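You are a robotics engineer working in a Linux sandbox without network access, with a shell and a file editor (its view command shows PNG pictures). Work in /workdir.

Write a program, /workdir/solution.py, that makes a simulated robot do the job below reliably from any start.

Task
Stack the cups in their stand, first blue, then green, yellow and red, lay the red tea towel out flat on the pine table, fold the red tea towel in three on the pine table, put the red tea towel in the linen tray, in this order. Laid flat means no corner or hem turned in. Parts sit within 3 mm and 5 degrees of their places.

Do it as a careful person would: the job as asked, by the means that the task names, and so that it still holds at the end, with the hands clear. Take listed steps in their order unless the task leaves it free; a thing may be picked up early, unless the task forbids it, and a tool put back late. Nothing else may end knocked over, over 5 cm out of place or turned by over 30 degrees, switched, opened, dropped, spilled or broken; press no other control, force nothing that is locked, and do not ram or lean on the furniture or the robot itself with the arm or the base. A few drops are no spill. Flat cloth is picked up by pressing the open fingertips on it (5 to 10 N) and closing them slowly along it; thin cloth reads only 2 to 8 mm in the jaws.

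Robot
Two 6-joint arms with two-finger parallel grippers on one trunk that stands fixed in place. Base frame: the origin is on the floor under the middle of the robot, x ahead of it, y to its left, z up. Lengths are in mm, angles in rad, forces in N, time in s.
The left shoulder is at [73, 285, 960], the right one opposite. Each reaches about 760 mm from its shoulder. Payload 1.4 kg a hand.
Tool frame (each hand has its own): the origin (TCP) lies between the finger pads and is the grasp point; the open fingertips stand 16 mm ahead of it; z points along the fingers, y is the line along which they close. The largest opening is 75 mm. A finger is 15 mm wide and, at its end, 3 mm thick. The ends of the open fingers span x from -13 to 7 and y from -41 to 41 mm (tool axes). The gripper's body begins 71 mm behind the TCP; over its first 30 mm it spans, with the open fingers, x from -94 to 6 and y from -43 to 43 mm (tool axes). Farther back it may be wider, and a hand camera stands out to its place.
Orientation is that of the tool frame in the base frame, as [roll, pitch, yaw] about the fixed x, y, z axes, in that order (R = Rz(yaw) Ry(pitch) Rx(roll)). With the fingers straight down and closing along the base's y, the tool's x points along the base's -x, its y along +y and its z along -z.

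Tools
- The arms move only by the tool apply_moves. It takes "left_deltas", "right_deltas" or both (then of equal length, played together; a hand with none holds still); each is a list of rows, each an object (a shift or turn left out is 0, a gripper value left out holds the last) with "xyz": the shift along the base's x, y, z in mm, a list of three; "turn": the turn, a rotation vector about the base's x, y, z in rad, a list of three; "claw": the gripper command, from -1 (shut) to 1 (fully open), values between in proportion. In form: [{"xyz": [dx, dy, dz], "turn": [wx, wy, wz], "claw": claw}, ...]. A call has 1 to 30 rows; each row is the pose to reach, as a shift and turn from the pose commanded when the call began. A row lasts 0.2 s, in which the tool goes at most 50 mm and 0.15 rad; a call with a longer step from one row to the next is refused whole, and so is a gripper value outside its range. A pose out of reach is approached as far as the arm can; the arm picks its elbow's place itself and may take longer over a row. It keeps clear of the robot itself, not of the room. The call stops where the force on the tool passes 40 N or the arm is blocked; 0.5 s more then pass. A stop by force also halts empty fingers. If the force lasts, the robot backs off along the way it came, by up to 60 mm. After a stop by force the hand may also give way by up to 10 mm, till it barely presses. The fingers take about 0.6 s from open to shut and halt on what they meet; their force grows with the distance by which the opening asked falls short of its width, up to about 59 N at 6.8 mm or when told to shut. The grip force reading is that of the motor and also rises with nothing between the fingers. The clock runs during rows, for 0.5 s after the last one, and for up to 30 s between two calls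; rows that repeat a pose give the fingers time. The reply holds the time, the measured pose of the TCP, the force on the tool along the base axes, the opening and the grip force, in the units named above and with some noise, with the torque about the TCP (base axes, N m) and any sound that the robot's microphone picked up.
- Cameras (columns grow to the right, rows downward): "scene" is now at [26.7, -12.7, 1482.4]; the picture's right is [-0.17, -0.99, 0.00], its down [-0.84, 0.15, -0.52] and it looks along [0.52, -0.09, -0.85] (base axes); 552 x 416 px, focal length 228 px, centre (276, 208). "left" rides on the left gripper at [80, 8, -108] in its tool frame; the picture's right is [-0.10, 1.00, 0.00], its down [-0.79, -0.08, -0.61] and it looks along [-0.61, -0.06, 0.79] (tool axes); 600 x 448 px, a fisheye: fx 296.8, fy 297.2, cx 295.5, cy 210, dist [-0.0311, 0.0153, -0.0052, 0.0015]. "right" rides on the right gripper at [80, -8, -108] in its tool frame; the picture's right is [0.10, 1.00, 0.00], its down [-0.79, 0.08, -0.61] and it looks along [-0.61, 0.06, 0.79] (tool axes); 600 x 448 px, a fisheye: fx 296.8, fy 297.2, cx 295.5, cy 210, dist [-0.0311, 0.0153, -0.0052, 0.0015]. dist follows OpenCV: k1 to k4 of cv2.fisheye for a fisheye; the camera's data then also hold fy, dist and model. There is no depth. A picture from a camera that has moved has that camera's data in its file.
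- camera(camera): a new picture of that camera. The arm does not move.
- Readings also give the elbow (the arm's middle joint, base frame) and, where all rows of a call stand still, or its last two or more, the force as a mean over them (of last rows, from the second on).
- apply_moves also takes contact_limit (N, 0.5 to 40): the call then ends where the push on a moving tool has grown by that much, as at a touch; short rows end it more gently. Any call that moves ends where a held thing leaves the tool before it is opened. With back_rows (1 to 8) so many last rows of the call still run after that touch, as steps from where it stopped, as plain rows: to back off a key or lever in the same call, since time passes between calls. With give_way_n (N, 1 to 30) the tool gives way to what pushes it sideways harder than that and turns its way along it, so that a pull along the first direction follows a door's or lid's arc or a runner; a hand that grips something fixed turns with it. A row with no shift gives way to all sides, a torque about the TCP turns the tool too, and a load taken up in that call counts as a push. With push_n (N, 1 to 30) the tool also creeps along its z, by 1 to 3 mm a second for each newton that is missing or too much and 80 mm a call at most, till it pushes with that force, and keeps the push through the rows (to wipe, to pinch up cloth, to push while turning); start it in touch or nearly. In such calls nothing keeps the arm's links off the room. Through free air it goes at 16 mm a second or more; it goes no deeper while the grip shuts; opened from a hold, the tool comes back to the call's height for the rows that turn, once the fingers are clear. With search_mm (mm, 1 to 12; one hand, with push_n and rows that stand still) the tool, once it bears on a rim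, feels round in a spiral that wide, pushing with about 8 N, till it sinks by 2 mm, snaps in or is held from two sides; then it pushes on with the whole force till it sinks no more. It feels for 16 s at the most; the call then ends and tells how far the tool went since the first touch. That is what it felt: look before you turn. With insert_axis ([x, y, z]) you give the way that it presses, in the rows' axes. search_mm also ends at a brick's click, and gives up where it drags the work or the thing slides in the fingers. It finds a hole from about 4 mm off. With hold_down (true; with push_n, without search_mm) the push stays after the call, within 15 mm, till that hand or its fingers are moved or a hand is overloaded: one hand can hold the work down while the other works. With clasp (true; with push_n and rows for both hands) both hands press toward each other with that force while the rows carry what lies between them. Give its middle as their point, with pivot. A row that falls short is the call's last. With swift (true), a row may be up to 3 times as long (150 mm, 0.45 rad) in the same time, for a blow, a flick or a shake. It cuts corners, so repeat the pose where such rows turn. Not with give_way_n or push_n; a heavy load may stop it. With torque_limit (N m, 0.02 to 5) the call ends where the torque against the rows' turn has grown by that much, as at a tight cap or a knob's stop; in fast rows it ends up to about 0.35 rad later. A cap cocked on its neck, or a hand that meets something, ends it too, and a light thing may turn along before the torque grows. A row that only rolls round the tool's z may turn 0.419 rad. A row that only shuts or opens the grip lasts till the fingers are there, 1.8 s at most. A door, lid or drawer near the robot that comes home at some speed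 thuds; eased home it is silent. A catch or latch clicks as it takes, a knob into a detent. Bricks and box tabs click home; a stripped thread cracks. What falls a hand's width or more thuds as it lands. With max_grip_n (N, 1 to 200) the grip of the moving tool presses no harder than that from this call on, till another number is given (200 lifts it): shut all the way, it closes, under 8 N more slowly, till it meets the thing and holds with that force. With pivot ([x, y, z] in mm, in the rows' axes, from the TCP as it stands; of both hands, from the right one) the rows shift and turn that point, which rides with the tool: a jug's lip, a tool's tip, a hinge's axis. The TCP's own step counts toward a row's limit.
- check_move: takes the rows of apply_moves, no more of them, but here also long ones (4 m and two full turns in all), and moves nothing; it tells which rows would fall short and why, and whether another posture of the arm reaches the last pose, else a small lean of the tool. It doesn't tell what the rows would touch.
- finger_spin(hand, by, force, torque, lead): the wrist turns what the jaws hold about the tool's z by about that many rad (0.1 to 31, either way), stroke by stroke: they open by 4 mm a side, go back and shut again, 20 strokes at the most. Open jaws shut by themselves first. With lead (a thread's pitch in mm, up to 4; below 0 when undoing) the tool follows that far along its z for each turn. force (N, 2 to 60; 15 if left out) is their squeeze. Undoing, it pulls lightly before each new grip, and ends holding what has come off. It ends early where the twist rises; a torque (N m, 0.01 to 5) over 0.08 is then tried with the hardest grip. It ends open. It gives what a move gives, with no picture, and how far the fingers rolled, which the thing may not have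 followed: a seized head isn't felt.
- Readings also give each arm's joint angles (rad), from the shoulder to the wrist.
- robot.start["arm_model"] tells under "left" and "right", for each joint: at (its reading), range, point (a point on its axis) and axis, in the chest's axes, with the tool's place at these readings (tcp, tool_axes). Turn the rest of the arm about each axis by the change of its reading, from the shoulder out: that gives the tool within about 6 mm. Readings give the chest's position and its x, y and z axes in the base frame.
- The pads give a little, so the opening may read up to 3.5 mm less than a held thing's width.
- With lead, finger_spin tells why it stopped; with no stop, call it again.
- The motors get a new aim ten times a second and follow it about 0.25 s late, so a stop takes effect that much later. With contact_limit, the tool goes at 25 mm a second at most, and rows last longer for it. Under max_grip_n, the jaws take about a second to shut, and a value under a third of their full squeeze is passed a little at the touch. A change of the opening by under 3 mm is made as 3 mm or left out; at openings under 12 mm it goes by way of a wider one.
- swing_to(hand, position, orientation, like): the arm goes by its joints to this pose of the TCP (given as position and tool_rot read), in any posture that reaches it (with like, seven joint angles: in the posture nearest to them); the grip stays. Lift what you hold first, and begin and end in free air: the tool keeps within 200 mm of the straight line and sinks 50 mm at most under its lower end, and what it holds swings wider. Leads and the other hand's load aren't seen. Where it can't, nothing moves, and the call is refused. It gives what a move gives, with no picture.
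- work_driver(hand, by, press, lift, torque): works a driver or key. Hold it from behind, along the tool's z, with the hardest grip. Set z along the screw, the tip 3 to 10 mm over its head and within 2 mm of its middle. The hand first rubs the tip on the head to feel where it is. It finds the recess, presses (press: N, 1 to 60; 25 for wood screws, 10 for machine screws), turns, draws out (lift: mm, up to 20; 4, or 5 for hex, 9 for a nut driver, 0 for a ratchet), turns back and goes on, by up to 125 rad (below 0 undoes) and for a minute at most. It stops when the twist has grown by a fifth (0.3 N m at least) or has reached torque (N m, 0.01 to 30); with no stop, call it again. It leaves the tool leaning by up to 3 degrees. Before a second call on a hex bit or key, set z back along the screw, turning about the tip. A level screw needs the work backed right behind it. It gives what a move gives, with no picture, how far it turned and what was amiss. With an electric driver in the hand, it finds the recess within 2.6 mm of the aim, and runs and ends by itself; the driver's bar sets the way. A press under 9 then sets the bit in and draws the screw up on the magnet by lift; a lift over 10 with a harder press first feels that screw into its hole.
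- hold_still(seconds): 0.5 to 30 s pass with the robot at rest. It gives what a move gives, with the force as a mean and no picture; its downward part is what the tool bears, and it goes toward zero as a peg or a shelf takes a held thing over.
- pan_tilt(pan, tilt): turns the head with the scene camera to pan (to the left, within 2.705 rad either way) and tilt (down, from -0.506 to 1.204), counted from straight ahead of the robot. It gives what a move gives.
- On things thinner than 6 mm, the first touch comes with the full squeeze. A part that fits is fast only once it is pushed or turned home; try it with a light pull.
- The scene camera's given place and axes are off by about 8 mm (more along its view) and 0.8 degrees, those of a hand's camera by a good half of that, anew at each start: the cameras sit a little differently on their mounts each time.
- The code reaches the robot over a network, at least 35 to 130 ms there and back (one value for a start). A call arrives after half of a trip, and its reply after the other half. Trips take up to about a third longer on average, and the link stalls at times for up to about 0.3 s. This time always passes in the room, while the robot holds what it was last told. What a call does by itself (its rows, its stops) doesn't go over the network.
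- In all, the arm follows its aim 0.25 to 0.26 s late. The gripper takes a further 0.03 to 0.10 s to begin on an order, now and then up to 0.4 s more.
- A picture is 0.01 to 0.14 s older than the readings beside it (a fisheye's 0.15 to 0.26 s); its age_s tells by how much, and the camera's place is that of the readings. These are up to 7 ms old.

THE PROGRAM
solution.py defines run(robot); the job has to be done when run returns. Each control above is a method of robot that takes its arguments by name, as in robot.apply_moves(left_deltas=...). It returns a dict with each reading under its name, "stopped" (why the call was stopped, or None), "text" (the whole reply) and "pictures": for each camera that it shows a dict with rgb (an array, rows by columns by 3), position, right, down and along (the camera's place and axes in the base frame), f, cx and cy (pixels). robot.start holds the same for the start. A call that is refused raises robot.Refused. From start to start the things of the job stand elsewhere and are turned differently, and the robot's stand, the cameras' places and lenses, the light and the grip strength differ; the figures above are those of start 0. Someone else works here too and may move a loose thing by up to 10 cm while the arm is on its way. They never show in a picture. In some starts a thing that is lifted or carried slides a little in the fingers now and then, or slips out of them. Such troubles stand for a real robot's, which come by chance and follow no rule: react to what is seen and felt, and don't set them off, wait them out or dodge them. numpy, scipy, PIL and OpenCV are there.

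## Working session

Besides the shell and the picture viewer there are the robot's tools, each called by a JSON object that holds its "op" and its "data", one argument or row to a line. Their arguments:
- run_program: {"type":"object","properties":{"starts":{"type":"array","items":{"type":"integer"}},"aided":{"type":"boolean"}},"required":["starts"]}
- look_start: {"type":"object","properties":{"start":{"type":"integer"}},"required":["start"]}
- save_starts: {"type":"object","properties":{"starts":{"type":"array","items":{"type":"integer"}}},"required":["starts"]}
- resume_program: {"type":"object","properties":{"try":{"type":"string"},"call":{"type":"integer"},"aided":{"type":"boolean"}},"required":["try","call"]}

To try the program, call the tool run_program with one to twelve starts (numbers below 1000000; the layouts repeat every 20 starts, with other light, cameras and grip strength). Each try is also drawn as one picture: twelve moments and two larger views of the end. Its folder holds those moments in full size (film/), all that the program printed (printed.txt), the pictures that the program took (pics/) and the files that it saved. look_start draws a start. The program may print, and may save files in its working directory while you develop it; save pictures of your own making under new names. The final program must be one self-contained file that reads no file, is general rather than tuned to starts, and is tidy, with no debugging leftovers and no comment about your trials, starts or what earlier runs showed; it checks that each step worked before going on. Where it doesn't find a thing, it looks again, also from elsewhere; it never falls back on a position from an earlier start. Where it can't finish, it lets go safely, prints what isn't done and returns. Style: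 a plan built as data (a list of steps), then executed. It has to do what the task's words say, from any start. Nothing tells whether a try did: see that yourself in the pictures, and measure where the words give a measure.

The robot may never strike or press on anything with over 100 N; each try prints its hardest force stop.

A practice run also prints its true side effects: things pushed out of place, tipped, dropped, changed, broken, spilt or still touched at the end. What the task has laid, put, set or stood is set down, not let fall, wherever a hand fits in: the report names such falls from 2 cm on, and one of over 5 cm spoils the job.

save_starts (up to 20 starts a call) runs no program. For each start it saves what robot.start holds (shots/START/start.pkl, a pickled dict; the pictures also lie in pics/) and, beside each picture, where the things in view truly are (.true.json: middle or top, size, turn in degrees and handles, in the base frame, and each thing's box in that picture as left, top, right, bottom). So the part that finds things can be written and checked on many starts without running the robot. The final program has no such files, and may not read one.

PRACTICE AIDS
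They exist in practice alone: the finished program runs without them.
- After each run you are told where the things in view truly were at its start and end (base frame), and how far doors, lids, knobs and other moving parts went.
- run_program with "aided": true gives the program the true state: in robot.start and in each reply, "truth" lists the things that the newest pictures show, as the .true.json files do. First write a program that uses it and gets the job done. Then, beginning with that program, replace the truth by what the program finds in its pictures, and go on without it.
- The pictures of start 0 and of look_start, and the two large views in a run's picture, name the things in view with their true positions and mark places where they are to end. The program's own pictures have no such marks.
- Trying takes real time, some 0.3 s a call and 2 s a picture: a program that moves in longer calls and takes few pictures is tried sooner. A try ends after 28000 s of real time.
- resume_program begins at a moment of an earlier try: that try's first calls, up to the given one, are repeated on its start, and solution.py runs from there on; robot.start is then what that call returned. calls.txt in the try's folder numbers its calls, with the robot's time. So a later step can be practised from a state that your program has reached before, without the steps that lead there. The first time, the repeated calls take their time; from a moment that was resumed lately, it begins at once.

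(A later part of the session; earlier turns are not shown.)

View /workdir/view/stands.png

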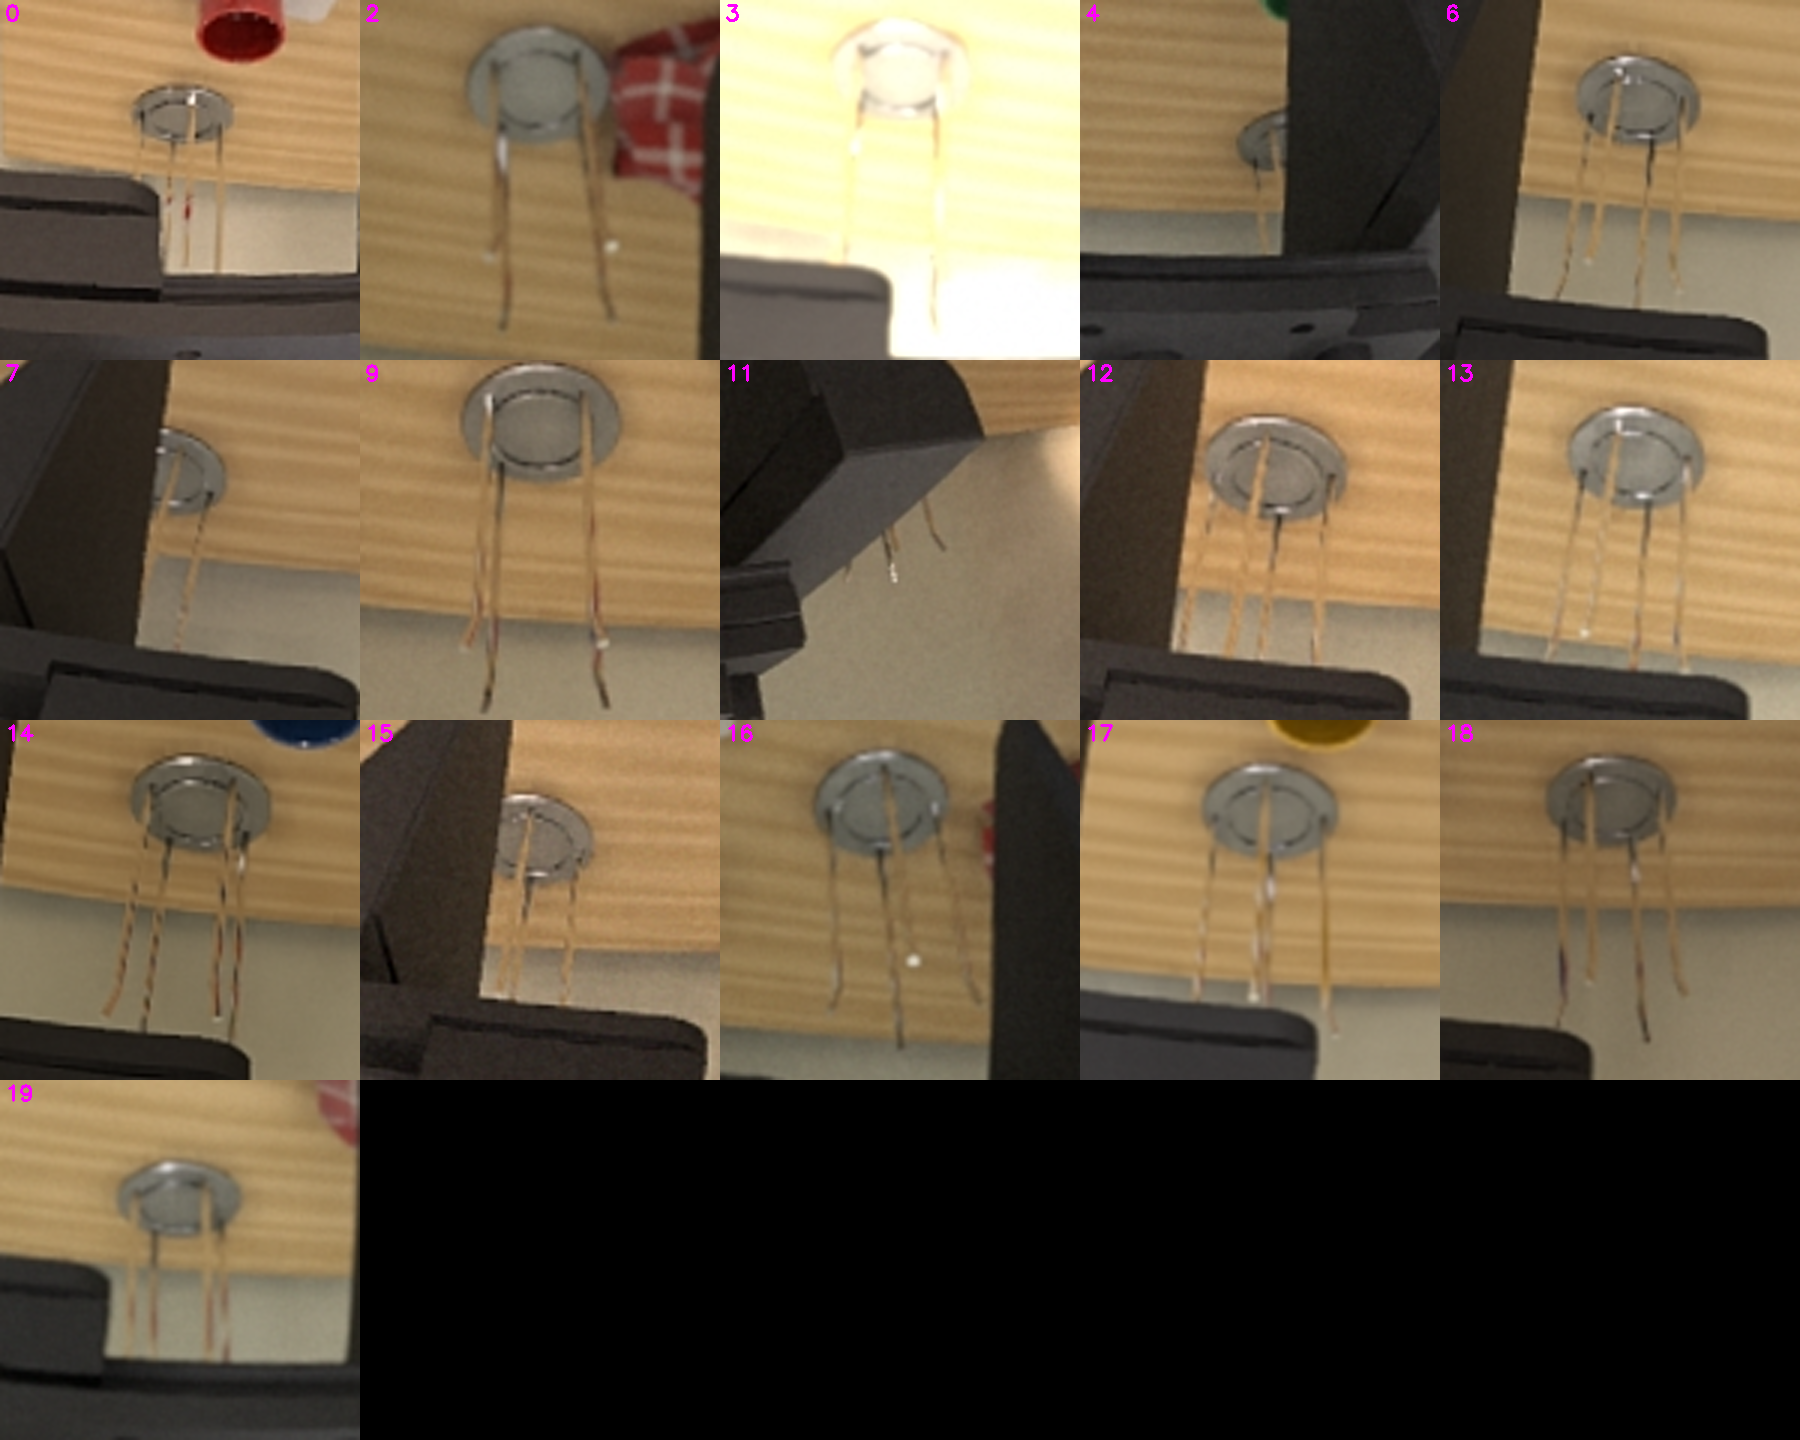

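```bash
mkdir -p /workdir/dev && cd /workdir && cat > dev/base0.py <<'EOF'
import numpy as np, pickle, time
from scipy.spatial.transform import Rotation as Rot
DOWN = np.array([[-1.,0,0],[0,1,0],[0,0,-1]])
def rz(a): return Rot.from_rotvec([0,0,a]).as_matrix()
def ry(a): return Rot.from_rotvec([0,a,0]).as_matrix()
def rx(a): return Rot.from_rotvec([a,0,0]).as_matrix()
def tool(yaw, lean=0.0):
    # yaw: heading of tool -x (away from the camera); lean>0 moves the body toward that heading
    return rz(yaw) @ ry(lean) @ DOWN
class Rig:
    def __init__(s, robot):
        s.r=robot; s.last=robot.start; s.log=[]
        s.cmd={h:s.pose(h) for h in ('left','right')}
    def pose(s,h):
        return np.array(s.last[h+'_position'],float), Rot.from_euler('xyz',s.last[h+'_tool_rot']).as_matrix()
    def rows(s,h,p,R,n,claw=None):
        p0,R0=s.cmd[h]; w=Rot.from_matrix(R@R0.T).as_rotvec(); out=[]
        for i in range(1,n+1):
            row={'xyz':list(map(float,(p-p0)*i/n)),'turn':list(map(float,w*i/n))}
            if claw is not None: row['claw']=claw
            out.append(row)
        return out
    def go(s,goals,step=40,claw=None,hold=0,**kw):
        n=1
        goals={h:(np.array(p,float),R if R is not None else s.cmd[h][1]) for h,(p,R) in goals.items()}
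        for h,(p,R) in goals.items():
            p0,R0=s.cmd[h]
            n=max(n,int(np.ceil(np.linalg.norm(p-p0)/step)),int(np.ceil(Rot.from_matrix(R@R0.T).magnitude()/0.14)))
        args={}
        for h,(p,R) in goals.items():
            rows=s.rows(h,p,R,n,claw); rows+= [rows[-1]]*hold
            args[h+'_deltas']=rows
        s.last=s.r.apply_moves(**args,**kw)
        for h in goals: s.cmd[h]=goals[h]
        if s.last['stopped']: print('STOP',s.last['stopped'])
        return s.last
    def report(s,h,tag=''):
        p,R=s.pose(h); p0,R0=s.cmd[h]
        print(tag,h,'t',s.last['clock'],'pos',p,'err',np.round(p-p0,1),'rot err',np.round(np.degrees(Rot.from_matrix(R@R0.T).as_rotvec()),1),'F',s.last[h+'_contact_force'],'open',s.last[h+'_opening'],'q',s.last[h+'_joint angles'])
    def snap(s,cam,tag=''):
        r=s.r.camera(camera=cam); s.last=r; r['tag']=tag; s.log.append(r); return r['pictures'][cam]
    def save(s):
        pickle.dump(s.log,open('log.pkl','wb'))
def truth(r,name):
    return [t for t in r['truth'] if name in t['name']] if isinstance(r['truth'],list) else [t for t in r['truth']['things'] if name in t['name']]
EOF
cat dev/base0.py > solution.py; cat >> solution.py <<'EOF'
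def run(robot):
    import os
    print(os.getcwd(), os.path.exists('/workdir/dev'))
    g=Rig(robot)
    print(robot.start['truth'])
    st=np.array(truth(robot.start,'stand')[0]['centre'])
    tw=np.array(truth(robot.start,'towel')[0]['centre'])
    r=g.go({'left':([250,450,1000],tool(0.6))}); print(r['text']); print(r.keys(), r['pictures'].keys())
    g.report('left')
    g.snap('scene','scene')
    for yaw,lean,off,z in [(0,0.65,[0,0],930),(0.0,0.0,[-40,0],930),(1.57,0.6,[0,40],930),(1.57,0.3,[0,60],900),(-1.57,0.6,[0,-40],930),(0,-0.5,[-30,0],1000)]:
        g.go({'right':([st[0]+off[0],st[1]+off[1],1000],tool(yaw,lean))})
        r=g.go({'right':([st[0]+off[0],st[1]+off[1],z],tool(yaw,lean))},hold=2); g.report('right'); print(r['text'][:200] if r['stopped'] else '')
        g.snap('right','stand')
        g.go({'right':([st[0]+off[0],st[1]+off[1],1000],tool(yaw,lean))})
    c=np.array(truth(robot.start,'stacking')[3]['centre'])
    for yaw,lean,z in [(0,0.65,830),(0,0,830),(1.57,0,830),(-1.57,0,830)]:
        g.go({'right':([c[0],c[1],950],tool(yaw,lean))})
        g.go({'right':([c[0],c[1],z],tool(yaw,lean))},hold=2); g.report('right')
        g.snap('right','cup')
    g.go({'right':([250,-450,1000],tool(-0.6))})
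    for z,lean in [(900,0.6),(850,0.3)]:
        g.go({'left':([tw[0]+30,tw[1],1000],tool(-0.6,lean))})
        g.go({'left':([tw[0]+30,tw[1],z],tool(-0.6,lean))},hold=2); g.report('left')
        g.snap('left','towel')
    g.save()
EOF
```

```text
(no output)
```

{"op": "run_program", "data": {
  "starts": [2],
  "aided": true
}}

```text
start 2: the program ran to its end; ended at 52 s after 45 calls; force stops 0; side effects: none; picture: runs/002_start2/film.png
truly, at the start (base frame, mm): wire cup stand middle [507.0, -183.0, 815.0], turned 107.0 degrees; stacking cup middle [319.0, -455.0, 771.0], turned 127.0 degrees; stacking cup middle [600.0, -392.0, 763.0], turned -85.0 degrees; stacking cup middle [423.0, -471.0, 771.0], turned 23.0 degrees; stacking cup middle [335.0, -236.0, 763.0], turned 112.0 degrees; red tea towel middle [495.0, -53.0, 759.0], its own corners [[491.0, 53.0, 741.0], [442.0, -93.0, 742.0], [469.0, -147.0, 761.0], [581.0, -10.0, 741.0]], 19% lying open; linen tray top [480.0, 345.0, 746.0], turned -90.0 degrees; draining board middle [385.0, -407.0, 744.0], turned -94.0 degrees
truly, at the end (base frame, mm): wire cup stand middle [507.0, -183.0, 815.0], turned 107.0 degrees; stacking cup middle [319.0, -455.0, 771.0], turned 127.0 degrees; stacking cup middle [600.0, -392.0, 763.0], turned -85.0 degrees; stacking cup middle [423.0, -471.0, 771.0], turned 23.0 degrees; stacking cup middle [335.0, -236.0, 763.0], turned 112.0 degrees; red tea towel middle [495.0, -53.0, 759.0], its own corners [[491.0, 53.0, 741.0], [442.0, -93.0, 742.0], [469.0, -147.0, 761.0], [581.0, -10.0, 741.0]], 19% lying open; pine table top [514.0, -20.0, 740.0], turned -90.0 degrees; linen tray top [480.0, 345.0, 746.0], turned -90.0 degrees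; linen tray middle [480.0, 345.0, 757.0], turned -90.0 degrees; draining board middle [385.0, -407.0, 744.0], turned -94.0 degrees
truly, parts that move: door lever turns from 0 (shut) to 40 (open) degrees: -0 at the start, -0 to -0 on the way, -0 at the end
t_force', 'right_wrist_torque', 'right_opening', 'right_grip_force', 'right_joint angles', 'right_elbow', "left joints allow a turn about the tool's z of", 'chest position', 'chest axes', 'head pan, tilt', 'truth', 'pictures']) dict_keys([])
 left t 2.8 pos [ 246.8  448.3 1000.6] err [-3.2 -1.7  0.6] rot err [0.6 0.  0.1] F [-2.0, -1.7, -1.6] open 75.0 q [-0.654, 0.037, 0.0, 1.707, 1.393, 1.58, -0.054]
 right t 5.2 pos [ 313.6 -244.1  961. ] err [-193.4  -61.1   31. ] rot err [  0.4 -36.8  -0.2] F [1.9, -0.1, 1.9] open 75.0 q [0.182, 0.124, 0.0, 1.772, 1.251, 1.564, 0.182]

 right t 9.3 pos [ 272.9 -244.   959.5] err [-194.1  -61.    29.5] rot err [  0.5 -36.4   0.4] F [1.0, 0.0, 1.7] open 75.0 q [0.349, -0.628, 0.0, 2.412, 0.749, 1.765, 0.281]

 right t 15.1 pos [ 311.5 -203.7  957.4] err [-195.5  -60.7   27.4] rot err [37.   0.6 -0.3] F [2.0, 1.1, 1.1] open 75.0 q [0.482, 0.054, 0.0, 1.852, 1.225, 1.525, -1.086]

 right t 19.2 pos [ 312.8 -182.8  934.3] err [-194.2  -59.8   34.3] rot err [36.6 -0.2  0.3] F [0.7, -0.1, 1.7] open 75.0 q [0.389, -0.021, 0.0, 2.011, 1.018, 1.258, -1.164]

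 right t 27.3 pos [ 311.9 -281.6  959.6] err [-195.1  -58.6   29.6] rot err [-36.6  -0.4   0.4] F [1.3, 0.2, 0.4] open 75.0 q [-0.077, -0.073, 0.0, 1.972, 1.237, 1.609, 1.485]

 right t 33.1 pos [ 281.6 -245.4 1030. ] err [-195.4  -62.4   30. ] rot err [ -0.  -36.6  -0.1] F [0.8, 0.0, 2.2] open 75.0 q [0.552, -1.0, 0.0, 2.52, 0.548, 2.068, 0.253]

 right t 37.3 pos [ 139.8 -299.3  969.2] err [-195.2  -63.3  139.2] rot err [ -0.2 -36.8   0.2] F [1.2, 0.1, 0.4] open 75.0 q [0.01, -0.581, 0.0, 2.278, 1.452, 1.574, 0.009]
 right t 39.8 pos [ 140.1 -295.9  987.1] err [-194.9  -59.9  157.1] rot err [  0.5 -19.1   0.3] F [0.2, 0.7, 2.1] open 75.0 q [0.033, -0.899, 0.0, 2.283, 1.422, 1.571, 0.026]
 right t 42.4 pos [ 144.1 -297.1  959.5] err [-190.9  -61.1  129.5] rot err [ 17.  -10.5 -63.2] F [0.3, 1.1, 1.4] open 75.0 q [-0.042, -0.908, 0.0, 2.398, 1.358, 1.414, -0.475]
 right t 44.6 pos [ 142.2 -295.9  963.7] err [-192.8  -59.9  133.7] rot err [-13.1 -17.1 100.9] F [0.6, -1.8, -1.3] open 75.0 q [-0.002, -0.918, 0.0, 2.384, 1.356, 1.494, -0.197]
 left t 48.8 pos [317.3 333.5 900.8] err [-207.7  386.5    0.8] rot err [ -0.9 -29.2  50.9] F [-0.2, 0.3, 1.5] open 75.0 q [-0.14, 0.274, 0.0, 1.859, 1.129, 1.604, 0.187]
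 left t 51.9 pos [315.2 334.6 850.8] err [-209.8  387.6    0.8] rot err [-12.8 -20.1  53.3] F [0.0, 0.7, 0.3] open 75.0 q [-0.251, 0.169, 0.0, 2.18, 0.716, 1.408, 0.072]
```

```bash
ls /workdir
```

```text
dev
pics
runs
shots
solution.py
start0
view
```

```bash
cd /workdir/runs/002_start2; ls . pics film; head -c 300 printed.txt; echo; grep -n -A25 "^clock" printed.txt | cut -c1-300 | head -30; head -12 calls.txt | cut -c1-400
```

```text
.:
calls.txt
film
film.png
log.pkl
pics
printed.txt
solution.py

film:
00_0s.png
01_3s.png
02_8s.png
03_14s.png
04_19s.png
05_26s.png
06_26s.png
07_32s.png
08_37s.png
09_42s.png
10_49s.png
11_52s.png

pics:
000_left.json
000_left.png
000_right.json
000_right.png
000_scene.json
000_scene.png
002_scene.json
002_scene.png
005_right.json
005_right.png
010_right.json
010_right.png
015_right.json
015_right.png
020_right.json
020_right.png
025_right.json
025_right.png
030_right.json
030_right.png
035_right.json
035_right.png
038_right.json
038_right.png
042_right.json
042_right.png
045_right.json
045_right.png
050_left.json
050_left.png
053_left.json
053_left.png
/workdir/runs/002_start2 True
[{'name': 'wire cup stand', 'centre': [507.0, -183.0, 815.0], 'size': [80.0, 80.0, 151.0], 'yaw': 107.0, 'tilt': 0, 'foot_top_z': [740.0, 891.0]}, {'name': 'stacking cup', 'centre': [319.0, -455.0, 771.0], 'size': [74.0, 54.0, 46.0], 'yaw': 127.0, 'tilt': 0, 'foot_top_z
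3:clock: 2.8
4-left_position: [246.8, 448.3, 1000.6]
5-left_tool_rot: [3.133, 0.005, -2.54]
6-left_contact_force: [-2.0, -1.7, -1.6]
7-left_wrist_torque: [0.01, -0.04, 0.02]
8-left_opening: 75.0
9-left_grip_force: 0.0
10-left_joint angles: [-0.654, 0.037, 0.0, 1.707, 1.393, 1.58, -0.054]
11-left_elbow: [83.0, 318.0, 1224.0]
12-right_position: [308.5, -245.5, 1031.9]
13-right_tool_rot: [3.135, 0.002, -3.14]
14-right_contact_force: [0.3, 0.3, -0.3]
15-right_wrist_torque: [0.04, -0.01, -0.02]
16-right_opening: 75.0
17-right_grip_force: 0.1
18-right_joint angles: [0.182, 0.11, 0.0, 1.501, 1.525, 1.564, 0.18]
19-right_elbow: [107.9, -291.1, 1222.1]
20-left joints allow a turn about the tool's z of: [2.094, -2.269]
21-chest position: [-0.1, -0.3, 960.0]
22-chest axes: [[1.0, 0.0, 0.0], [0.0, 1.0, 0.0], [0.0, 0.0, 1.0]]
23-head pan, tilt: [-0.04, 1.004]
24-dict_keys(['stopped', 'text', 'clock', 'left_position', 'left_tool_rot', 'left_contact_force', 'left_wrist_torque', 'left_opening', 'left_grip_force', 'left_joint angles', 'left_elbow', 'right_position', 'right_tool_rot', 'right_contact_force', 'right_wrist_torque', 'right_opening', 'right_grip_f
25- left t 2.8 pos [ 246.8  448.3 1000.6] err [-3.2 -1.7  0.6] rot err [0.6 0.  0.1] F [-2.0, -1.7, -1.6] open 75.0 q [-0.654, 0.037, 0.0, 1.707, 1.393, 1.58, -0.054]
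26- right t 5.2 pos [ 313.6 -244.1  961. ] err [-193.4  -61.1   31. ] rot err [  0.4 -36.8  -0.2] F [1.9, -0.1, 1.9] open 75.0 q [0.182, 0.124, 0.0, 1.772, 1.251, 1.564, 0.182]
27-
28- right t 9.3 pos [ 272.9 -244.   959.5] err [-194.1  -61.    29.5] rot err [  0.5 -36.4   0.4] F [1.0, 0.0, 1.7] open 75.0 q [0.349, -0.628, 0.0, 2.412, 0.749, 1.765, 0.281]
1 2.8 s apply_moves
2 2.9 s camera
3 3.7 s apply_moves
4 5.2 s apply_moves
5 5.3 s camera
6 6.3 s apply_moves
7 7.9 s apply_moves
8 9.3 s apply_moves
9 9.5 s camera
10 10.5 s apply_moves
11 13.7 s apply_moves
12 15.1 s apply_moves
```

```bash
cd /workdir && cat > dev/kin.py <<'EOF'
import numpy as np
from scipy.spatial.transform import Rotation as Rot
DOWN = np.array([[-1.,0,0],[0,1,0],[0,0,-1]])
def rz(a): return Rot.from_rotvec([0,0,a]).as_matrix()
def ry(a): return Rot.from_rotvec([0,a,0]).as_matrix()
def rx(a): return Rot.from_rotvec([a,0,0]).as_matrix()
def tool(yaw, lean=0.0): return rz(yaw) @ ry(lean) @ DOWN
BASE={'left':np.array([60.,300.,960.]),'right':np.array([60.,-300.,960.])}
LO=np.array([-2.58,-1.536,0.035,-1.536,-1.536,-2.059]); HI=np.array([2.58,2.059,3.054,1.536,1.536,2.059])
def ik(h,p,R):
    W=np.asarray(p,float)-167.3*R[:,2]-44.0*R[:,0]-BASE[h]
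    phi=np.arctan2(W[1],W[0]); Rl=rz(-phi)@R; z=Rl[:,2]
    side=np.arcsin(np.clip(z[1],-1,1)); a=np.arctan2(z[0],z[2])%(2*np.pi)
    r=np.hypot(W[0],W[1])-20-74*np.sin(a); u=W[2]-74*np.cos(a)
    d=np.hypot(r,u); L1,L2=264.,252.24
    c=(d*d-L1*L1-L2*L2)/(2*L1*L2)
    if abs(c)>1: return None
    e=np.arccos(c); q2=np.arctan2(r,u)-np.arctan2(L2*np.sin(e),L1+L2*np.cos(e)); q3=e+0.2402
    x0=np.array([np.cos(a),0,-np.sin(a)]); y0=np.cross(z,x0)
    roll=np.arctan2(Rl[:,0]@y0,Rl[:,0]@x0)
    return np.array([phi,q2,q3,a-q2-q3,side,roll])
def margin(h,p,R):
    q=ik(h,p,R)
    if q is None: return -1
    return min((q-LO).min(),(HI-q).min(),q[2]-0.45)
EOF
python3 -c "
import sys; sys.path.insert(0,'dev')
from kin import *
import pickle, json
np.set_printoptions(precision=3,suppress=True,linewidth=200)
L=pickle.load(open('runs/002_start2/log.pkl','rb'))
for r in L[1:10:2]+L[-2:]:
  for h in ('right','left')[(r['tag']=='towel'):][:1]:
    print(ik(h,r[h+'_position'],Rot.from_euler('xyz',r[h+'_tool_rot']).as_matrix()), r[h+'_joint angles'])
# lean ranges for handle grips
for i in range(20):
    t=json.load(open(f'shots/{i}/pics/000_scene.true.json'))['things'][0]
    c=np.array(t['centre']); v=c[:2]-BASE['right'][:2]; rad=np.arctan2(v[1],v[0])
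    print(i,'r %.0f'%np.hypot(*v),end=' ')
    for k in range(4):
        g=np.radians(t['yaw'])+k*np.pi/2; rel=(np.degrees(g-rad)+180)%360-180
        s=''
        for flip in (0,1):
            ok=[]
            for lean in range(-80,61,5):
                R=tool(g+flip*np.pi,np.radians(lean))
                if all(margin('right',[c[0]+38*np.cos(g),c[1]+38*np.sin(g),z],R)>0.03 for z in (775,850,935)): ok.append(lean)
            if ok: s+=' %s[%d,%d]'%('AB'[flip],ok[0],ok[-1])
        print('| %4d%-26s'%(rel,s),end='')
    print()
"

```

```text
Traceback (most recent call last):
  File "<string>", line 9, in <module>
    print(ik(h,r[h+'_position'],Rot.from_euler('xyz',r[h+'_tool_rot']).as_matrix()), r[h+'_joint angles'])
               ~^^^^^^^^^^^^^^^
KeyError: 'right_position'
```

View /workdir/runs/002_start2/film.png

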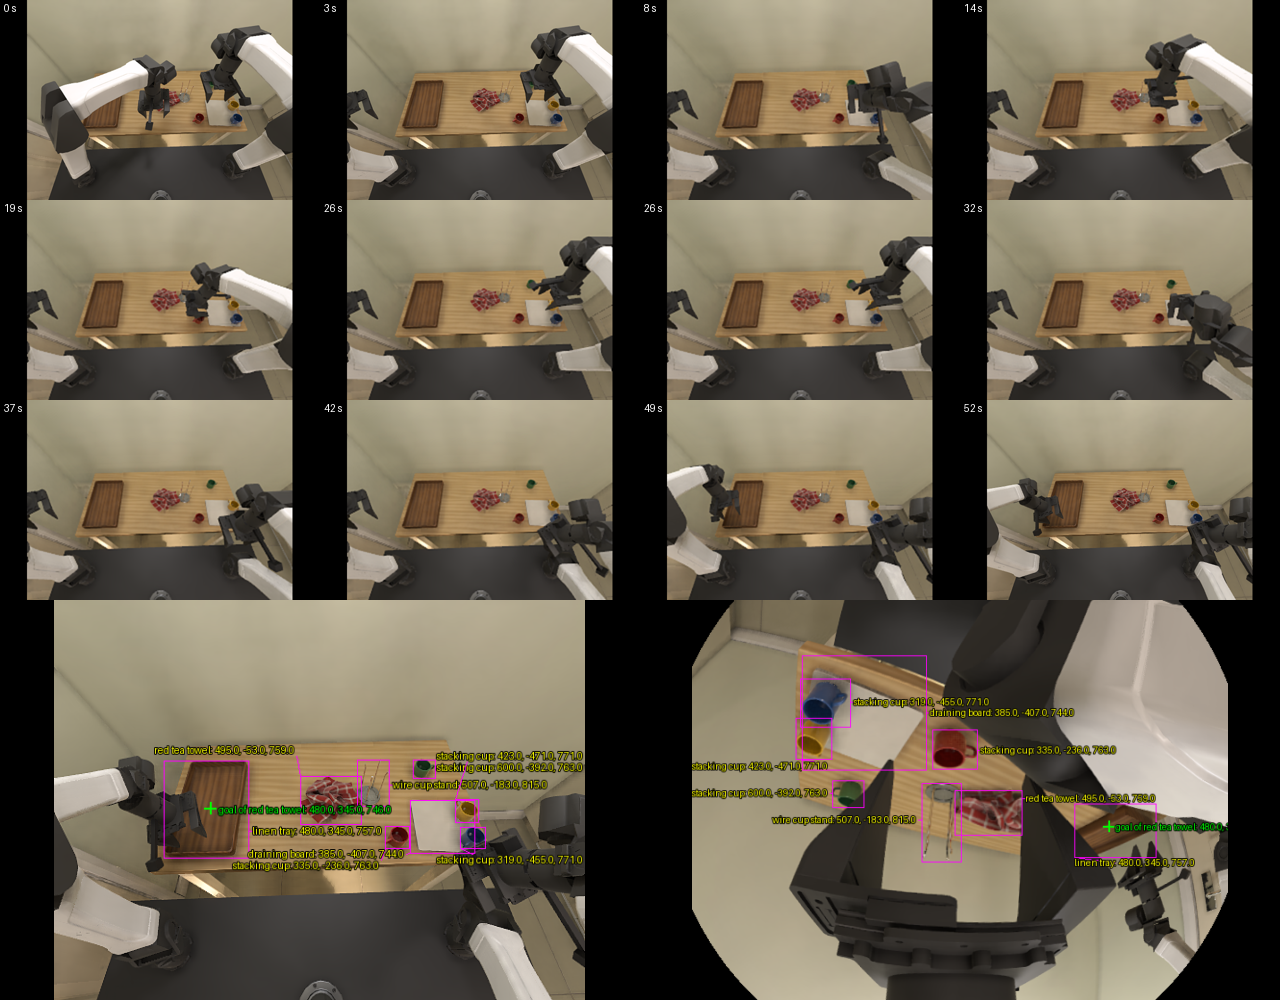

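```bash
cd /workdir && python3 -c "
import sys; sys.path.insert(0,'dev')
from kin import *
import pickle, json
np.set_printoptions(precision=3,suppress=True,linewidth=200)
L=pickle.load(open('runs/002_start2/log.pkl','rb'))
print(L[1].keys(), L[1]['text'])
for i in (0,2,3):
  r=pickle.load(open(f'shots/{i}/start.pkl','rb'))
  for h in ('right','left'):
    print(ik(h,r[h+'_position'],Rot.from_euler('xyz',r[h+'_tool_rot']).as_matrix()), r[h+'_joint angles'])
# lean ranges for handle grips
for i in range(20):
    t=json.load(open(f'shots/{i}/pics/000_scene.true.json'))['things'][0]
    c=np.array(t['centre']); v=c[:2]-BASE['right'][:2]; rad=np.arctan2(v[1],v[0])
    print('%2d'%i,'r %.0f'%np.hypot(*v),end=' ')
    gs=sorted([((t['yaw']+k*90-np.degrees(rad)+180)%360-180) for k in range(4)])
    for rel in gs:
        g=np.radians(rel)+rad
        s=''
        for flip in (0,1):
            ok=[]
            for lean in range(-80,61,5):
                R=tool(g+flip*np.pi,np.radians(lean))
                if all(margin('right',[c[0]+38*np.cos(g),c[1]+38*np.sin(g),z],R)>0.03 for z in (775,850,935)): ok.append(lean)
            if ok: s+=' %s[%d,%d]'%('AB'[flip],ok[0],ok[-1])
        print('| %4d%-24s'%(rel,s),end='')
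    print()
"

```

```text
dict_keys(['stopped', 'text', 'taken', 'truth', 'pictures', 'tag']) taken
[-0.961  0.028  1.629  1.48  -0.012 -0.955] [-0.96, 0.028, 0.0, 1.632, 1.477, 1.583, -0.955]
[-0.849  0.456  1.285  1.391  0.006 -0.846] [0.85, 0.456, 0.0, 1.29, 1.388, 1.578, 0.846]
[0.181 0.112 1.495 1.531 0.006 0.18 ] [0.182, 0.11, 0.0, 1.501, 1.525, 1.564, 0.18]
[-0.832  0.418  1.341  1.374  0.006 -0.825] [0.831, 0.417, 0.0, 1.346, 1.37, 1.578, 0.826]
[0.192 0.106 1.743 1.288 0.006 0.193] [0.192, 0.106, 0.0, 1.747, 1.283, 1.564, 0.192]
[-0.772  0.312  1.323  1.499  0.007 -0.768] [0.771, 0.312, 0.0, 1.328, 1.494, 1.578, 0.768]
 0 r 625 | -123 A[55,55] B[-80,-65]    |  -33 A[-80,-60]             |   56 A[-80,-70]             |  146 B[-80,-45]             
 1 r 524 | -175 B[-75,-15]             |  -85                        |    4 A[-80,-30]             |   94                        
 2 r 462 | -177 B[-70,0]               |  -87 A[-45,-10] B[-5,50]    |    2 A[-80,-15]             |   92 A[-25,5] B[-10,30]     
 3 r 532 |  -93                        |   -3 A[-80,-30]             |   86                        |  176 B[-75,-15]             
 4 r 594 |  -91                        |   -1 A[-80,-45]             |   88                        |  178 B[-80,-30]             
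 5 r 523 | -156 B[-80,-15]             |  -66 A[-80,-40] B[20,60]    |   23 A[-80,-30]             |  113 A[15,60] B[-80,-30]    
 6 r 590 | -117 A[55,60] B[-80,-65]    |  -27 A[-80,-45]             |   62 A[-80,-70] B[55,55]    |  152 B[-80,-30]             
 7 r 559 | -158 B[-80,-25]             |  -68 A[-80,-65] B[50,60]    |   21 A[-80,-40]             |  111 A[55,60] B[-80,-70]    
 8 r 489 | -176 B[-70,-5]              |  -86                        |    3 A[-80,-25]             |   93                        
 9 r 488 | -179 B[-70,-5]              |  -89                        |    0 A[-80,-25]             |   90                        
10 r 554 | -156 B[-80,-20]             |  -66 A[-80,-55] B[40,60]    |   23 A[-80,-40]             |  113 A[35,60] B[-80,-55]    
11 r 647 | -121 B[-80,-80]             |  -31 A[-80,-65]             |   58                        |  148 B[-80,-45]             
12 r 541 | -118 A[15,60] B[-80,-35]    |  -28 A[-80,-35]             |   61 A[-80,-45] B[25,50]    |  151 B[-80,-20]             
13 r 556 | -120 A[20,60] B[-80,-40]    |  -30 A[-80,-40]             |   59 A[-80,-50] B[30,40]    |  149 B[-80,-25]             
14 r 542 | -167 B[-80,-20]             |  -77                        |   12 A[-80,-35]             |  102                        
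15 r 547 | -130 B[-80,-30]             |  -40 A[-80,-40]             |   49 A[-80,-40]             |  139 B[-80,-25]             
16 r 478 | -136 B[-80,-5]              |  -46 A[-80,-20]             |   43 A[-80,-20]             |  133 B[-80,-5]              
17 r 516 | -122 A[5,60] B[-80,-20]     |  -32 A[-80,-30]             |   57 A[-80,-35]             |  147 B[-80,-15]             
18 r 542 | -112 A[30,60] B[-80,-50]    |  -22 A[-80,-35]             |   67 A[-80,-50] B[35,60]    |  157 B[-80,-20]             
19 r 680 | -170 B[-80,-50]             |  -80                        |    9 A[-80,-70]             |   99                        
```

```bash
cd /workdir && cat > dev/cam0.py <<'EOF'
import numpy as np
from scipy.spatial.transform import Rotation as Rot
def axes(c): 
    M=np.array([c['right'],c['down'],c['along']],float); u,s,v=np.linalg.svd(M); return u@v
def project(c,P,dp=None,dw=None):
    M=axes(c); p=np.array(c['position'],float)
    if dw is not None: M=M@Rot.from_rotvec(dw).as_matrix().T; p=p+dp
    X=(np.asarray(P,float)-p)@M.T
    if c.get('model')=='fisheye':
        r=np.hypot(X[...,0],X[...,1])+1e-9; th=np.arctan2(r,X[...,2]); k=c['dist']; t2=th*th
        td=th*(1+t2*(k[0]+t2*(k[1]+t2*(k[2]+t2*k[3]))))
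        return np.stack([c['cx']+c['f']*td*X[...,0]/r,c['cy']+c['fy']*td*X[...,1]/r],-1)
    return np.stack([c['cx']+c['f']*X[...,0]/X[...,2],c['cy']+c['f']*X[...,1]/X[...,2]],-1)
EOF
python3 -c "
import sys; sys.path.insert(0,'dev')
from cam0 import *
import pickle,json
from scipy.optimize import least_squares
np.set_printoptions(precision=1,suppress=True,linewidth=200)
for i in range(12):
  s=pickle.load(open(f'shots/{i}/start.pkl','rb'))
  for cam in ('scene','left','right'):
    c=s['pictures'][cam]; T=[t for t in json.load(open(f'shots/{i}/pics/000_{cam}.true.json'))['things'] if 'box' in t and 'size' in t and 'centre' in t and t['tilt']==0]
    H,W=c['rgb'].shape[:2]
    def res(x):
        out=[]
        for t in T:
            R=Rot.from_euler('z',t['yaw'],degrees=True).as_matrix()
            P=np.array([[a,b,d] for a in(-.5,.5) for b in(-.5,.5) for d in(-.5,.5)])*t['size']@R.T+t['centre']
            u=project(c,P,x[:3],x[3:]/57.3); b=np.r_[u.min(0),u.max(0)]
            ok=(np.array(t['box'])>0)&(np.array(t['box'])<[W-1,H-1,W-1,H-1])
            out+=list((b-t['box'])[ok])
        return np.array(out)
    if len(T)<3: continue
    r=least_squares(res,np.zeros(6),loss='soft_l1')
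    print(i,cam,len(T),'before %.1f after %.1f'%(np.std(res(np.zeros(6))),np.std(r.fun)),r.x, 'f',c['f'],c['cx'],c['cy'])
"

```

```text
0 scene 7 before 7.5 after 4.4 [-87.7 -34.4 -12.4   1.8  -6.4  -0.3] f 228.3 276.0 208.0
0 left 6 before 12.1 after 5.6 [ 19.5  24.3 -10.9  -1.9  -2.2  -5.7] f 296.8 295.5 210.0
0 right 6 before 15.8 after 7.4 [-21.2  -9.   68.   -6.1  -0.3  -0. ] f 296.8 295.5 210.0
1 scene 7 before 4.4 after 3.5 [-50.8 -72.1   5.9   4.3  -3.5   2.1] f 258.2 276.0 208.0
1 left 7 before 23.8 after 6.9 [27.2 15.3  1.7  6.4  2.3 -2.3] f 296.8 295.5 210.0
1 right 6 before 8.7 after 5.0 [-14.8   6.5  32.7  -0.9   0.9   1.8] f 296.8 295.5 210.0
2 scene 6 before 6.1 after 5.0 [ -90.  -150.6   77.3   10.3   -2.2    5.5] f 265.7 276.0 208.0
2 left 6 before 23.5 after 15.6 [-64.6 -36.5 213.3  15.1   2.    2. ] f 296.8 295.5 210.0
2 right 5 before 10.2 after 7.3 [ -0.9 -48.6  21.5   4.    2.1   9. ] f 296.8 295.5 210.0
3 scene 4 before 2.0 after 1.5 [ 58.8 -70.3  81.2   6.5   4.7  -0.2] f 239.3 276.0 208.0
3 left 4 before 4.7 after 4.8 [-8.9 -6.4 52.8  4.2  0.4  0.8] f 296.8 295.5 210.0
3 right 4 before 8.7 after 5.9 [ 60.9 -55.5  61.4   4.7  11.8   9. ] f 296.8 295.5 210.0
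4 scene 6 before 3.1 after 2.9 [-36.4   4.7 -19.8  -0.2  -2.6  -0. ] f 219.5 276.0 208.0
4 left 6 before 8.0 after 5.7 [20.1 14.9  2.7  0.6  1.5 -0.2] f 296.8 295.5 210.0
4 right 6 before 12.5 after 10.6 [-27.4  19.7  35.4  -3.5  -1.2  -2.9] f 296.8 295.5 210.0
5 scene 7 before 7.7 after 4.7 [-69.9 -73.6  37.2   5.9  -4.6   0.3] f 278.8 276.0 208.0
5 left 7 before 32.6 after 17.1 [ 30.9  63.8 -15.    3.5   0.2  -9. ] f 296.8 295.5 210.0
5 right 5 before 11.0 after 11.5 [ 9.5 -7.  19.2 -2.   1.7 -0.6] f 296.8 295.5 210.0
6 scene 6 before 4.6 after 4.5 [-20.1  43.7   2.3  -2.2  -0.9  -0.6] f 238.4 276.0 208.0
6 left 6 before 15.5 after 14.1 [20.5 18.6  7.   0.2  1.1  1.5] f 296.8 295.5 210.0
6 right 6 before 8.0 after 6.0 [35.9  0.  30.3 -0.7  7.6  0.9] f 296.8 295.5 210.0
7 scene 4 before 5.5 after 4.6 [-10.  -33.7   2.5   1.6  -1.    0.9] f 267.1 276.0 208.0
7 left 4 before 8.8 after 6.1 [31.4 16.5  6.4 -2.3  2.5 -2.4] f 296.8 295.5 210.0
7 right 5 before 12.0 after 12.7 [49.8  7.6 63.6  0.7  8.1 -0.8] f 296.8 295.5 210.0
8 scene 7 before 6.6 after 4.3 [-114.   -71.9  -17.2    3.8   -7.4    2.3] f 261.9 276.0 208.0
8 left 7 before 15.1 after 5.8 [20.1 18.6 -5.5  3.1  0.3  0.5] f 296.8 295.5 210.0
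8 right 6 before 8.0 after 6.2 [-29.7  32.1  63.6  -5.3   2.2  -1.4] f 296.8 295.5 210.0
9 scene 5 before 6.2 after 5.0 [-20.5  -2.6  21.1   1.1  -0.8  -1.1] f 286.9 276.0 208.0
9 left 6 before 13.5 after 6.4 [34.6 27.1  3.8  1.1  4.1 -3.1] f 296.8 295.5 210.0
9 right 5 before 10.5 after 10.6 [ 18.1 -23.    6.6   4.7   1.9  -0.1] f 296.8 295.5 210.0
10 scene 7 before 5.1 after 3.8 [ 11.4 -18.4  35.6   2.    2.1  -0.6] f 217.5 276.0 208.0
10 left 6 before 6.7 after 6.6 [27.8 42.1 16.4 -1.4  1.7 -1.5] f 296.8 295.5 210.0
10 right 6 before 9.5 after 8.1 [-19.3   4.5  17.1  -4.5  -2.8   1.4] f 296.8 295.5 210.0
11 scene 6 before 3.0 after 2.4 [ 81.1 -46.5 118.1   5.1   7.2  -0.9] f 222.8 276.0 208.0
11 left 5 before 12.1 after 9.5 [ -0.2 -42.3  -3.7   1.2  -3.5   3.1] f 296.8 295.5 210.0
11 right 6 before 17.1 after 13.7 [ 5.2 -0.7 22.1 -3.1  2.4  3.4] f 296.8 295.5 210.0
```

```bash
cd /workdir && cat > dev/base0.py <<'EOF'
import pickle, time
class Rig:
    def __init__(s, robot):
        s.r=robot; s.last=robot.start; s.log=[]
        s.cmd={h:s.pose(h) for h in ('left','right')}
    def pose(s,h):
        return np.array(s.last[h+'_position'],float), Rot.from_euler('xyz',s.last[h+'_tool_rot']).as_matrix()
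    def rows(s,h,p,R,n,claw=None):
        p0,R0=s.cmd[h]; w=Rot.from_matrix(R@R0.T).as_rotvec(); out=[]
        for i in range(1,n+1):
            row={'xyz':list(map(float,(p-p0)*i/n)),'turn':list(map(float,w*i/n))}
            m=margin(h,p0+(p-p0)*i/n,Rot.from_rotvec(w*i/n).as_matrix()@R0)
            if m<0: print('!! unreachable row',i,n,h,p,m)
            if claw is not None: row['claw']=claw
            out.append(row)
        return out
    def go(s,goals,step=40,claw=None,hold=0,**kw):
        n=1
        goals={h:(np.array(p,float),R if R is not None else s.cmd[h][1]) for h,(p,R) in goals.items()}
        for h,(p,R) in goals.items():
            p0,R0=s.cmd[h]
            n=max(n,int(np.ceil(np.linalg.norm(p-p0)/step)),int(np.ceil(Rot.from_matrix(R@R0.T).magnitude()/0.14)))
        args={}
        for h,(p,R) in goals.items():
            rows=s.rows(h,p,R,n,claw); rows+= [rows[-1]]*hold
            args[h+'_deltas']=rows
        s.last=s.r.apply_moves(**args,**kw)
        for h in goals:
            s.cmd[h]=goals[h]
            if s.last['stopped'] or np.linalg.norm(s.pose(h)[0]-goals[h][0])>25:
                print('SHORT',h,s.last['stopped'],'|',[l for l in s.last['text'].split('\n') if not l.startswith(('left_','right_','chest','head','clock'))]); s.cmd[h]=s.pose(h)
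        return s.last
    def report(s,h,tag=''):
        p,R=s.pose(h); p0,R0=s.cmd[h]
        print(tag,h,'t',s.last['clock'],'pos',p,'err',np.round(p-p0,1),'rot err',np.round(np.degrees(Rot.from_matrix(R@R0.T).as_rotvec()),1),'F',s.last[h+'_contact_force'],'open',s.last[h+'_opening'],s.last[h+'_grip_force'])
    def snap(s,cam,tag=''):
        r=s.r.camera(camera=cam); r['tag']=tag; r['state']={k:v for k,v in s.last.items() if k!='pictures'}; s.log.append(r); return r['pictures'][cam]
    def save(s):
        pickle.dump(s.log,open('log.pkl','wb'))
def truth(r,name):
    return [t for t in r['truth'] if name in t['name']]
D=np.radians
EOF
cat dev/kin.py dev/base0.py > solution.py; cat >> solution.py <<'EOF'
def run(robot):
    g=Rig(robot)
    st=np.array(truth(robot.start,'stand')[0]['centre'])
    tw=np.array(truth(robot.start,'towel')[0]['centre'])
    g.go({'left':([250,450,980],tool(0.6,-0.2))})
    g.snap('scene','scene')
    gy=D(17)
    u=np.array([np.cos(gy),np.sin(gy),0]); 
    def at(d,z): return np.array([st[0],st[1],z])+d*u
    for d,z,lean in [(-100,980,-20),(0,960,-20),(-48,935,-50),(-100,900,-50),(-100,850,-50),(-80,880,-30)]:
        g.go({'right':(at(d,z),tool(gy,D(lean)))},hold=2); g.report('right')
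        g.snap('right','stand')
    g.go({'right':(at(-100,950),tool(gy,D(-50)))},hold=2)
    # the left camera looks at the right gripper
    for p,yaw,lean in [([430,0,900],-70,-50),([440,-40,870],-80,-55)]:
        g.go({'left':(p,tool(D(yaw),D(lean)))},hold=2); g.report('left')
        g.snap('left','grip')
    g.go({'right':(at(-100,950),tool(gy,D(-50)))},hold=4,claw=-1)
    g.snap('left','grip'); g.snap('right','shut'); g.snap('scene','grip')
    g.go({'left':([400,100,950],tool(D(-40),D(-20)))},hold=2)
    c=np.array(truth(robot.start,'stacking')[3]['centre'])
    g.go({'right':([c[0],c[1],900],tool(0.2,0))},claw=1)
    for yaw,lean,d,z in [(20,0,0,820),(20,-45,-30,830),(20,20,0,830),(-60,0,0,820)]:
        g.go({'right':([c[0]+d,c[1],z],tool(D(yaw),D(lean)))},hold=2); g.report('right')
        g.snap('right','cup')
    g.go({'right':([c[0],c[1],950],tool(0,0))})
    g.go({'right':([250,-450,980],tool(-0.6,-0.2))})
    for z,lean,yaw in [(900,0,-45),(850,-10,-45)]:
        g.go({'left':([tw[0]-60,tw[1]+60,z],tool(D(yaw),D(lean)))},hold=2); g.report('left')
        g.snap('left','towel')
    g.save()
EOF
```

```text
(no output)
```

{"op": "run_program", "data": {
  "starts": [2],
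  "aided": true
}}

```text
start 2: the program ran to its end; ended at 44 s after 39 calls; force stops 0; side effects: none; picture: runs/003_start2/film.png
truly, at the start (base frame, mm): wire cup stand middle [507.0, -183.0, 815.0], turned 107.0 degrees; stacking cup middle [319.0, -455.0, 771.0], turned 127.0 degrees; stacking cup middle [600.0, -392.0, 763.0], turned -85.0 degrees; stacking cup middle [423.0, -471.0, 771.0], turned 23.0 degrees; stacking cup middle [335.0, -236.0, 763.0], turned 112.0 degrees; red tea towel middle [495.0, -53.0, 759.0], its own corners [[491.0, 53.0, 741.0], [442.0, -93.0, 742.0], [469.0, -147.0, 761.0], [581.0, -10.0, 741.0]], 19% lying open; linen tray top [480.0, 345.0, 746.0], turned -90.0 degrees; draining board middle [385.0, -407.0, 744.0], turned -94.0 degrees
truly, at the end (base frame, mm): wire cup stand middle [507.0, -183.0, 815.0], turned 107.0 degrees; stacking cup middle [319.0, -455.0, 771.0], turned 127.0 degrees; stacking cup middle [600.0, -392.0, 763.0], turned -85.0 degrees; stacking cup middle [423.0, -471.0, 771.0], turned 23.0 degrees; stacking cup middle [411.0, -261.0, 763.0], turned 112.0 degrees; red tea towel middle [495.0, -53.0, 759.0], its own corners [[491.0, 53.0, 741.0], [442.0, -93.0, 742.0], [469.0, -147.0, 761.0], [581.0, -10.0, 741.0]], 19% lying open; pine table top [514.0, -20.0, 740.0], turned -90.0 degrees; draining board middle [385.0, -407.0, 744.0], turned -94.0 degrees; linen tray middle [480.0, 345.0, 757.0], turned -90.0 degrees
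 right t 4.7 pos [ 411.6 -215.7  985.2] err [ 0.2 -3.5  5.2] rot err [ 0.  -0.7 -0.5] F [0.1, 0.4, 0.7] open 75.0 0.0
 right t 6.5 pos [ 505.  -184.6  961.6] err [-2.  -1.6  1.6] rot err [ 0.1 -0.6  0.2] F [-4.5, -1.0, -0.9] open 75.0 0.0
 right t 8.6 pos [ 460.6 -196.4  933.8] err [-0.5  0.6 -1.2] rot err [-0.4  0.6  0.2] F [2.1, 0.1, -0.6] open 75.0 0.0
 right t 10.1 pos [ 412.6 -211.1  900.1] err [1.2 1.1 0.1] rot err [-0.2  0.6  0. ] F [2.1, 1.1, -0.4] open 75.0 0.0
 right t 11.7 pos [ 414.8 -210.6  856. ] err [3.4 1.6 6. ] rot err [ 0.  -0.5 -0.1] F [-0.6, -0.3, 2.4] open 75.0 0.1
 right t 13.4 pos [ 428.4 -206.2  880.9] err [-2.1  0.2  0.9] rot err [ 0.4 -0.4 -0.1] F [-3.4, -1.5, -0.7] open 75.0 0.1
 left t 19.0 pos [427.9   4.6 897.2] err [-2.1  4.6 -2.8] rot err [0.6 0.6 1.4] F [-2.8, 1.5, -0.1] open 75.0 0.0
 left t 20.6 pos [438.6 -37.7 870.4] err [-1.4  2.3  0.4] rot err [0.4 0.5 0.7] F [-2.7, 2.4, 0.4] open 75.0 0.1
 right t 29.0 pos [ 340.7 -234.9  825.9] err [5.7 1.1 5.9] rot err [ 0.5 -1.  -0.7] F [-0.5, -0.7, 1.2] open 75.0 0.1
 right t 30.9 pos [ 309.5 -235.5  828. ] err [ 4.5  0.5 -2. ] rot err [-2.4  5.9 -0. ] F [1.5, 1.3, 0.5] open 75.0 0.0
 right t 33.9 pos [ 339.  -236.6  830.6] err [ 4.  -0.6  0.6] rot err [-1.5  5.   0.1] F [-3.3, -0.9, 0.4] open 75.0 0.1
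 right t 37.3 pos [ 339.2 -233.9  817.3] err [ 4.2  2.1 -2.7] rot err [5.2 3.8 0.4] F [2.0, 0.5, -0.7] open 75.0 0.0
!! unreachable row 3 3 left [435.   7. 900.] -1
 left t 42.7 pos [429.1  23.6 905.5] err [-5.9 16.6  5.5] rot err [-1.6 -1.1  0.9] F [-1.3, 1.1, -0.8] open 75.0 0.1
SHORT left None | ["left joints allow a turn about the tool's z of: [1.92, -2.269]"]
 left t 44.2 pos [422.4  28.2 842.8] err [0. 0. 0.] rot err [0. 0. 0.] F [-2.9, 1.7, -1.5] open 75.0 0.0
```

```bash
cd /workdir; cat > dev/mont.py <<'EOF'
import sys,glob,cv2,numpy as np
def mont(ims,cols,out,scale=1.0,labels=None):
    H=max(i.shape[0] for i in ims); W=max(i.shape[1] for i in ims); T=[]
    for k,i in enumerate(ims):
        t=np.zeros((H,W,3),np.uint8); t[:i.shape[0],:i.shape[1]]=i
        if scale!=1: t=cv2.resize(t,None,fx=scale,fy=scale,interpolation=cv2.INTER_AREA if scale<1 else cv2.INTER_CUBIC)
        if labels: cv2.putText(t,str(labels[k]),(3,14),0,0.5,(255,0,255),1)
        T.append(t)
    while len(T)%cols: T.append(np.zeros_like(T[0]))
    cv2.imwrite(out,np.vstack([np.hstack(T[k:k+cols]) for k in range(0,len(T),cols)]))
if __name__=='__main__':
    cols=int(sys.argv[1]); sc=float(sys.argv[2]); fs=sys.argv[3:]
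    mont([cv2.imread(f) for f in fs],cols,'/workdir/view/m.png',sc,[f.split('/')[-1][:-4] for f in fs])
EOF
ls runs/*003*/pics/*.png | xargs -n1 basename | tr '\n' ' '
```

```text
000_left.png 000_right.png 000_scene.png 002_scene.png 004_right.png 006_right.png 009_right.png 011_right.png 013_right.png 015_right.png 019_left.png 022_left.png 024_left.png 025_right.png 026_scene.png 031_right.png 033_right.png 035_right.png 038_right.png 043_left.png 045_left.png 
```

```bash
cd /workdir/runs/003_start2/pics; python3 /workdir/dev/mont.py 3 1 004_right.png 006_right.png 009_right.png 011_right.png 013_right.png 015_right.png; cp /workdir/view/m.png /workdir/view/m1.png;  python3 /workdir/dev/mont.py 3 1 019_left.png 022_left.png 024_left.png 025_right.png 026_scene.png 031_right.png 033_right.png 035_right.png 045_left.png
```

```text
(no output)
```

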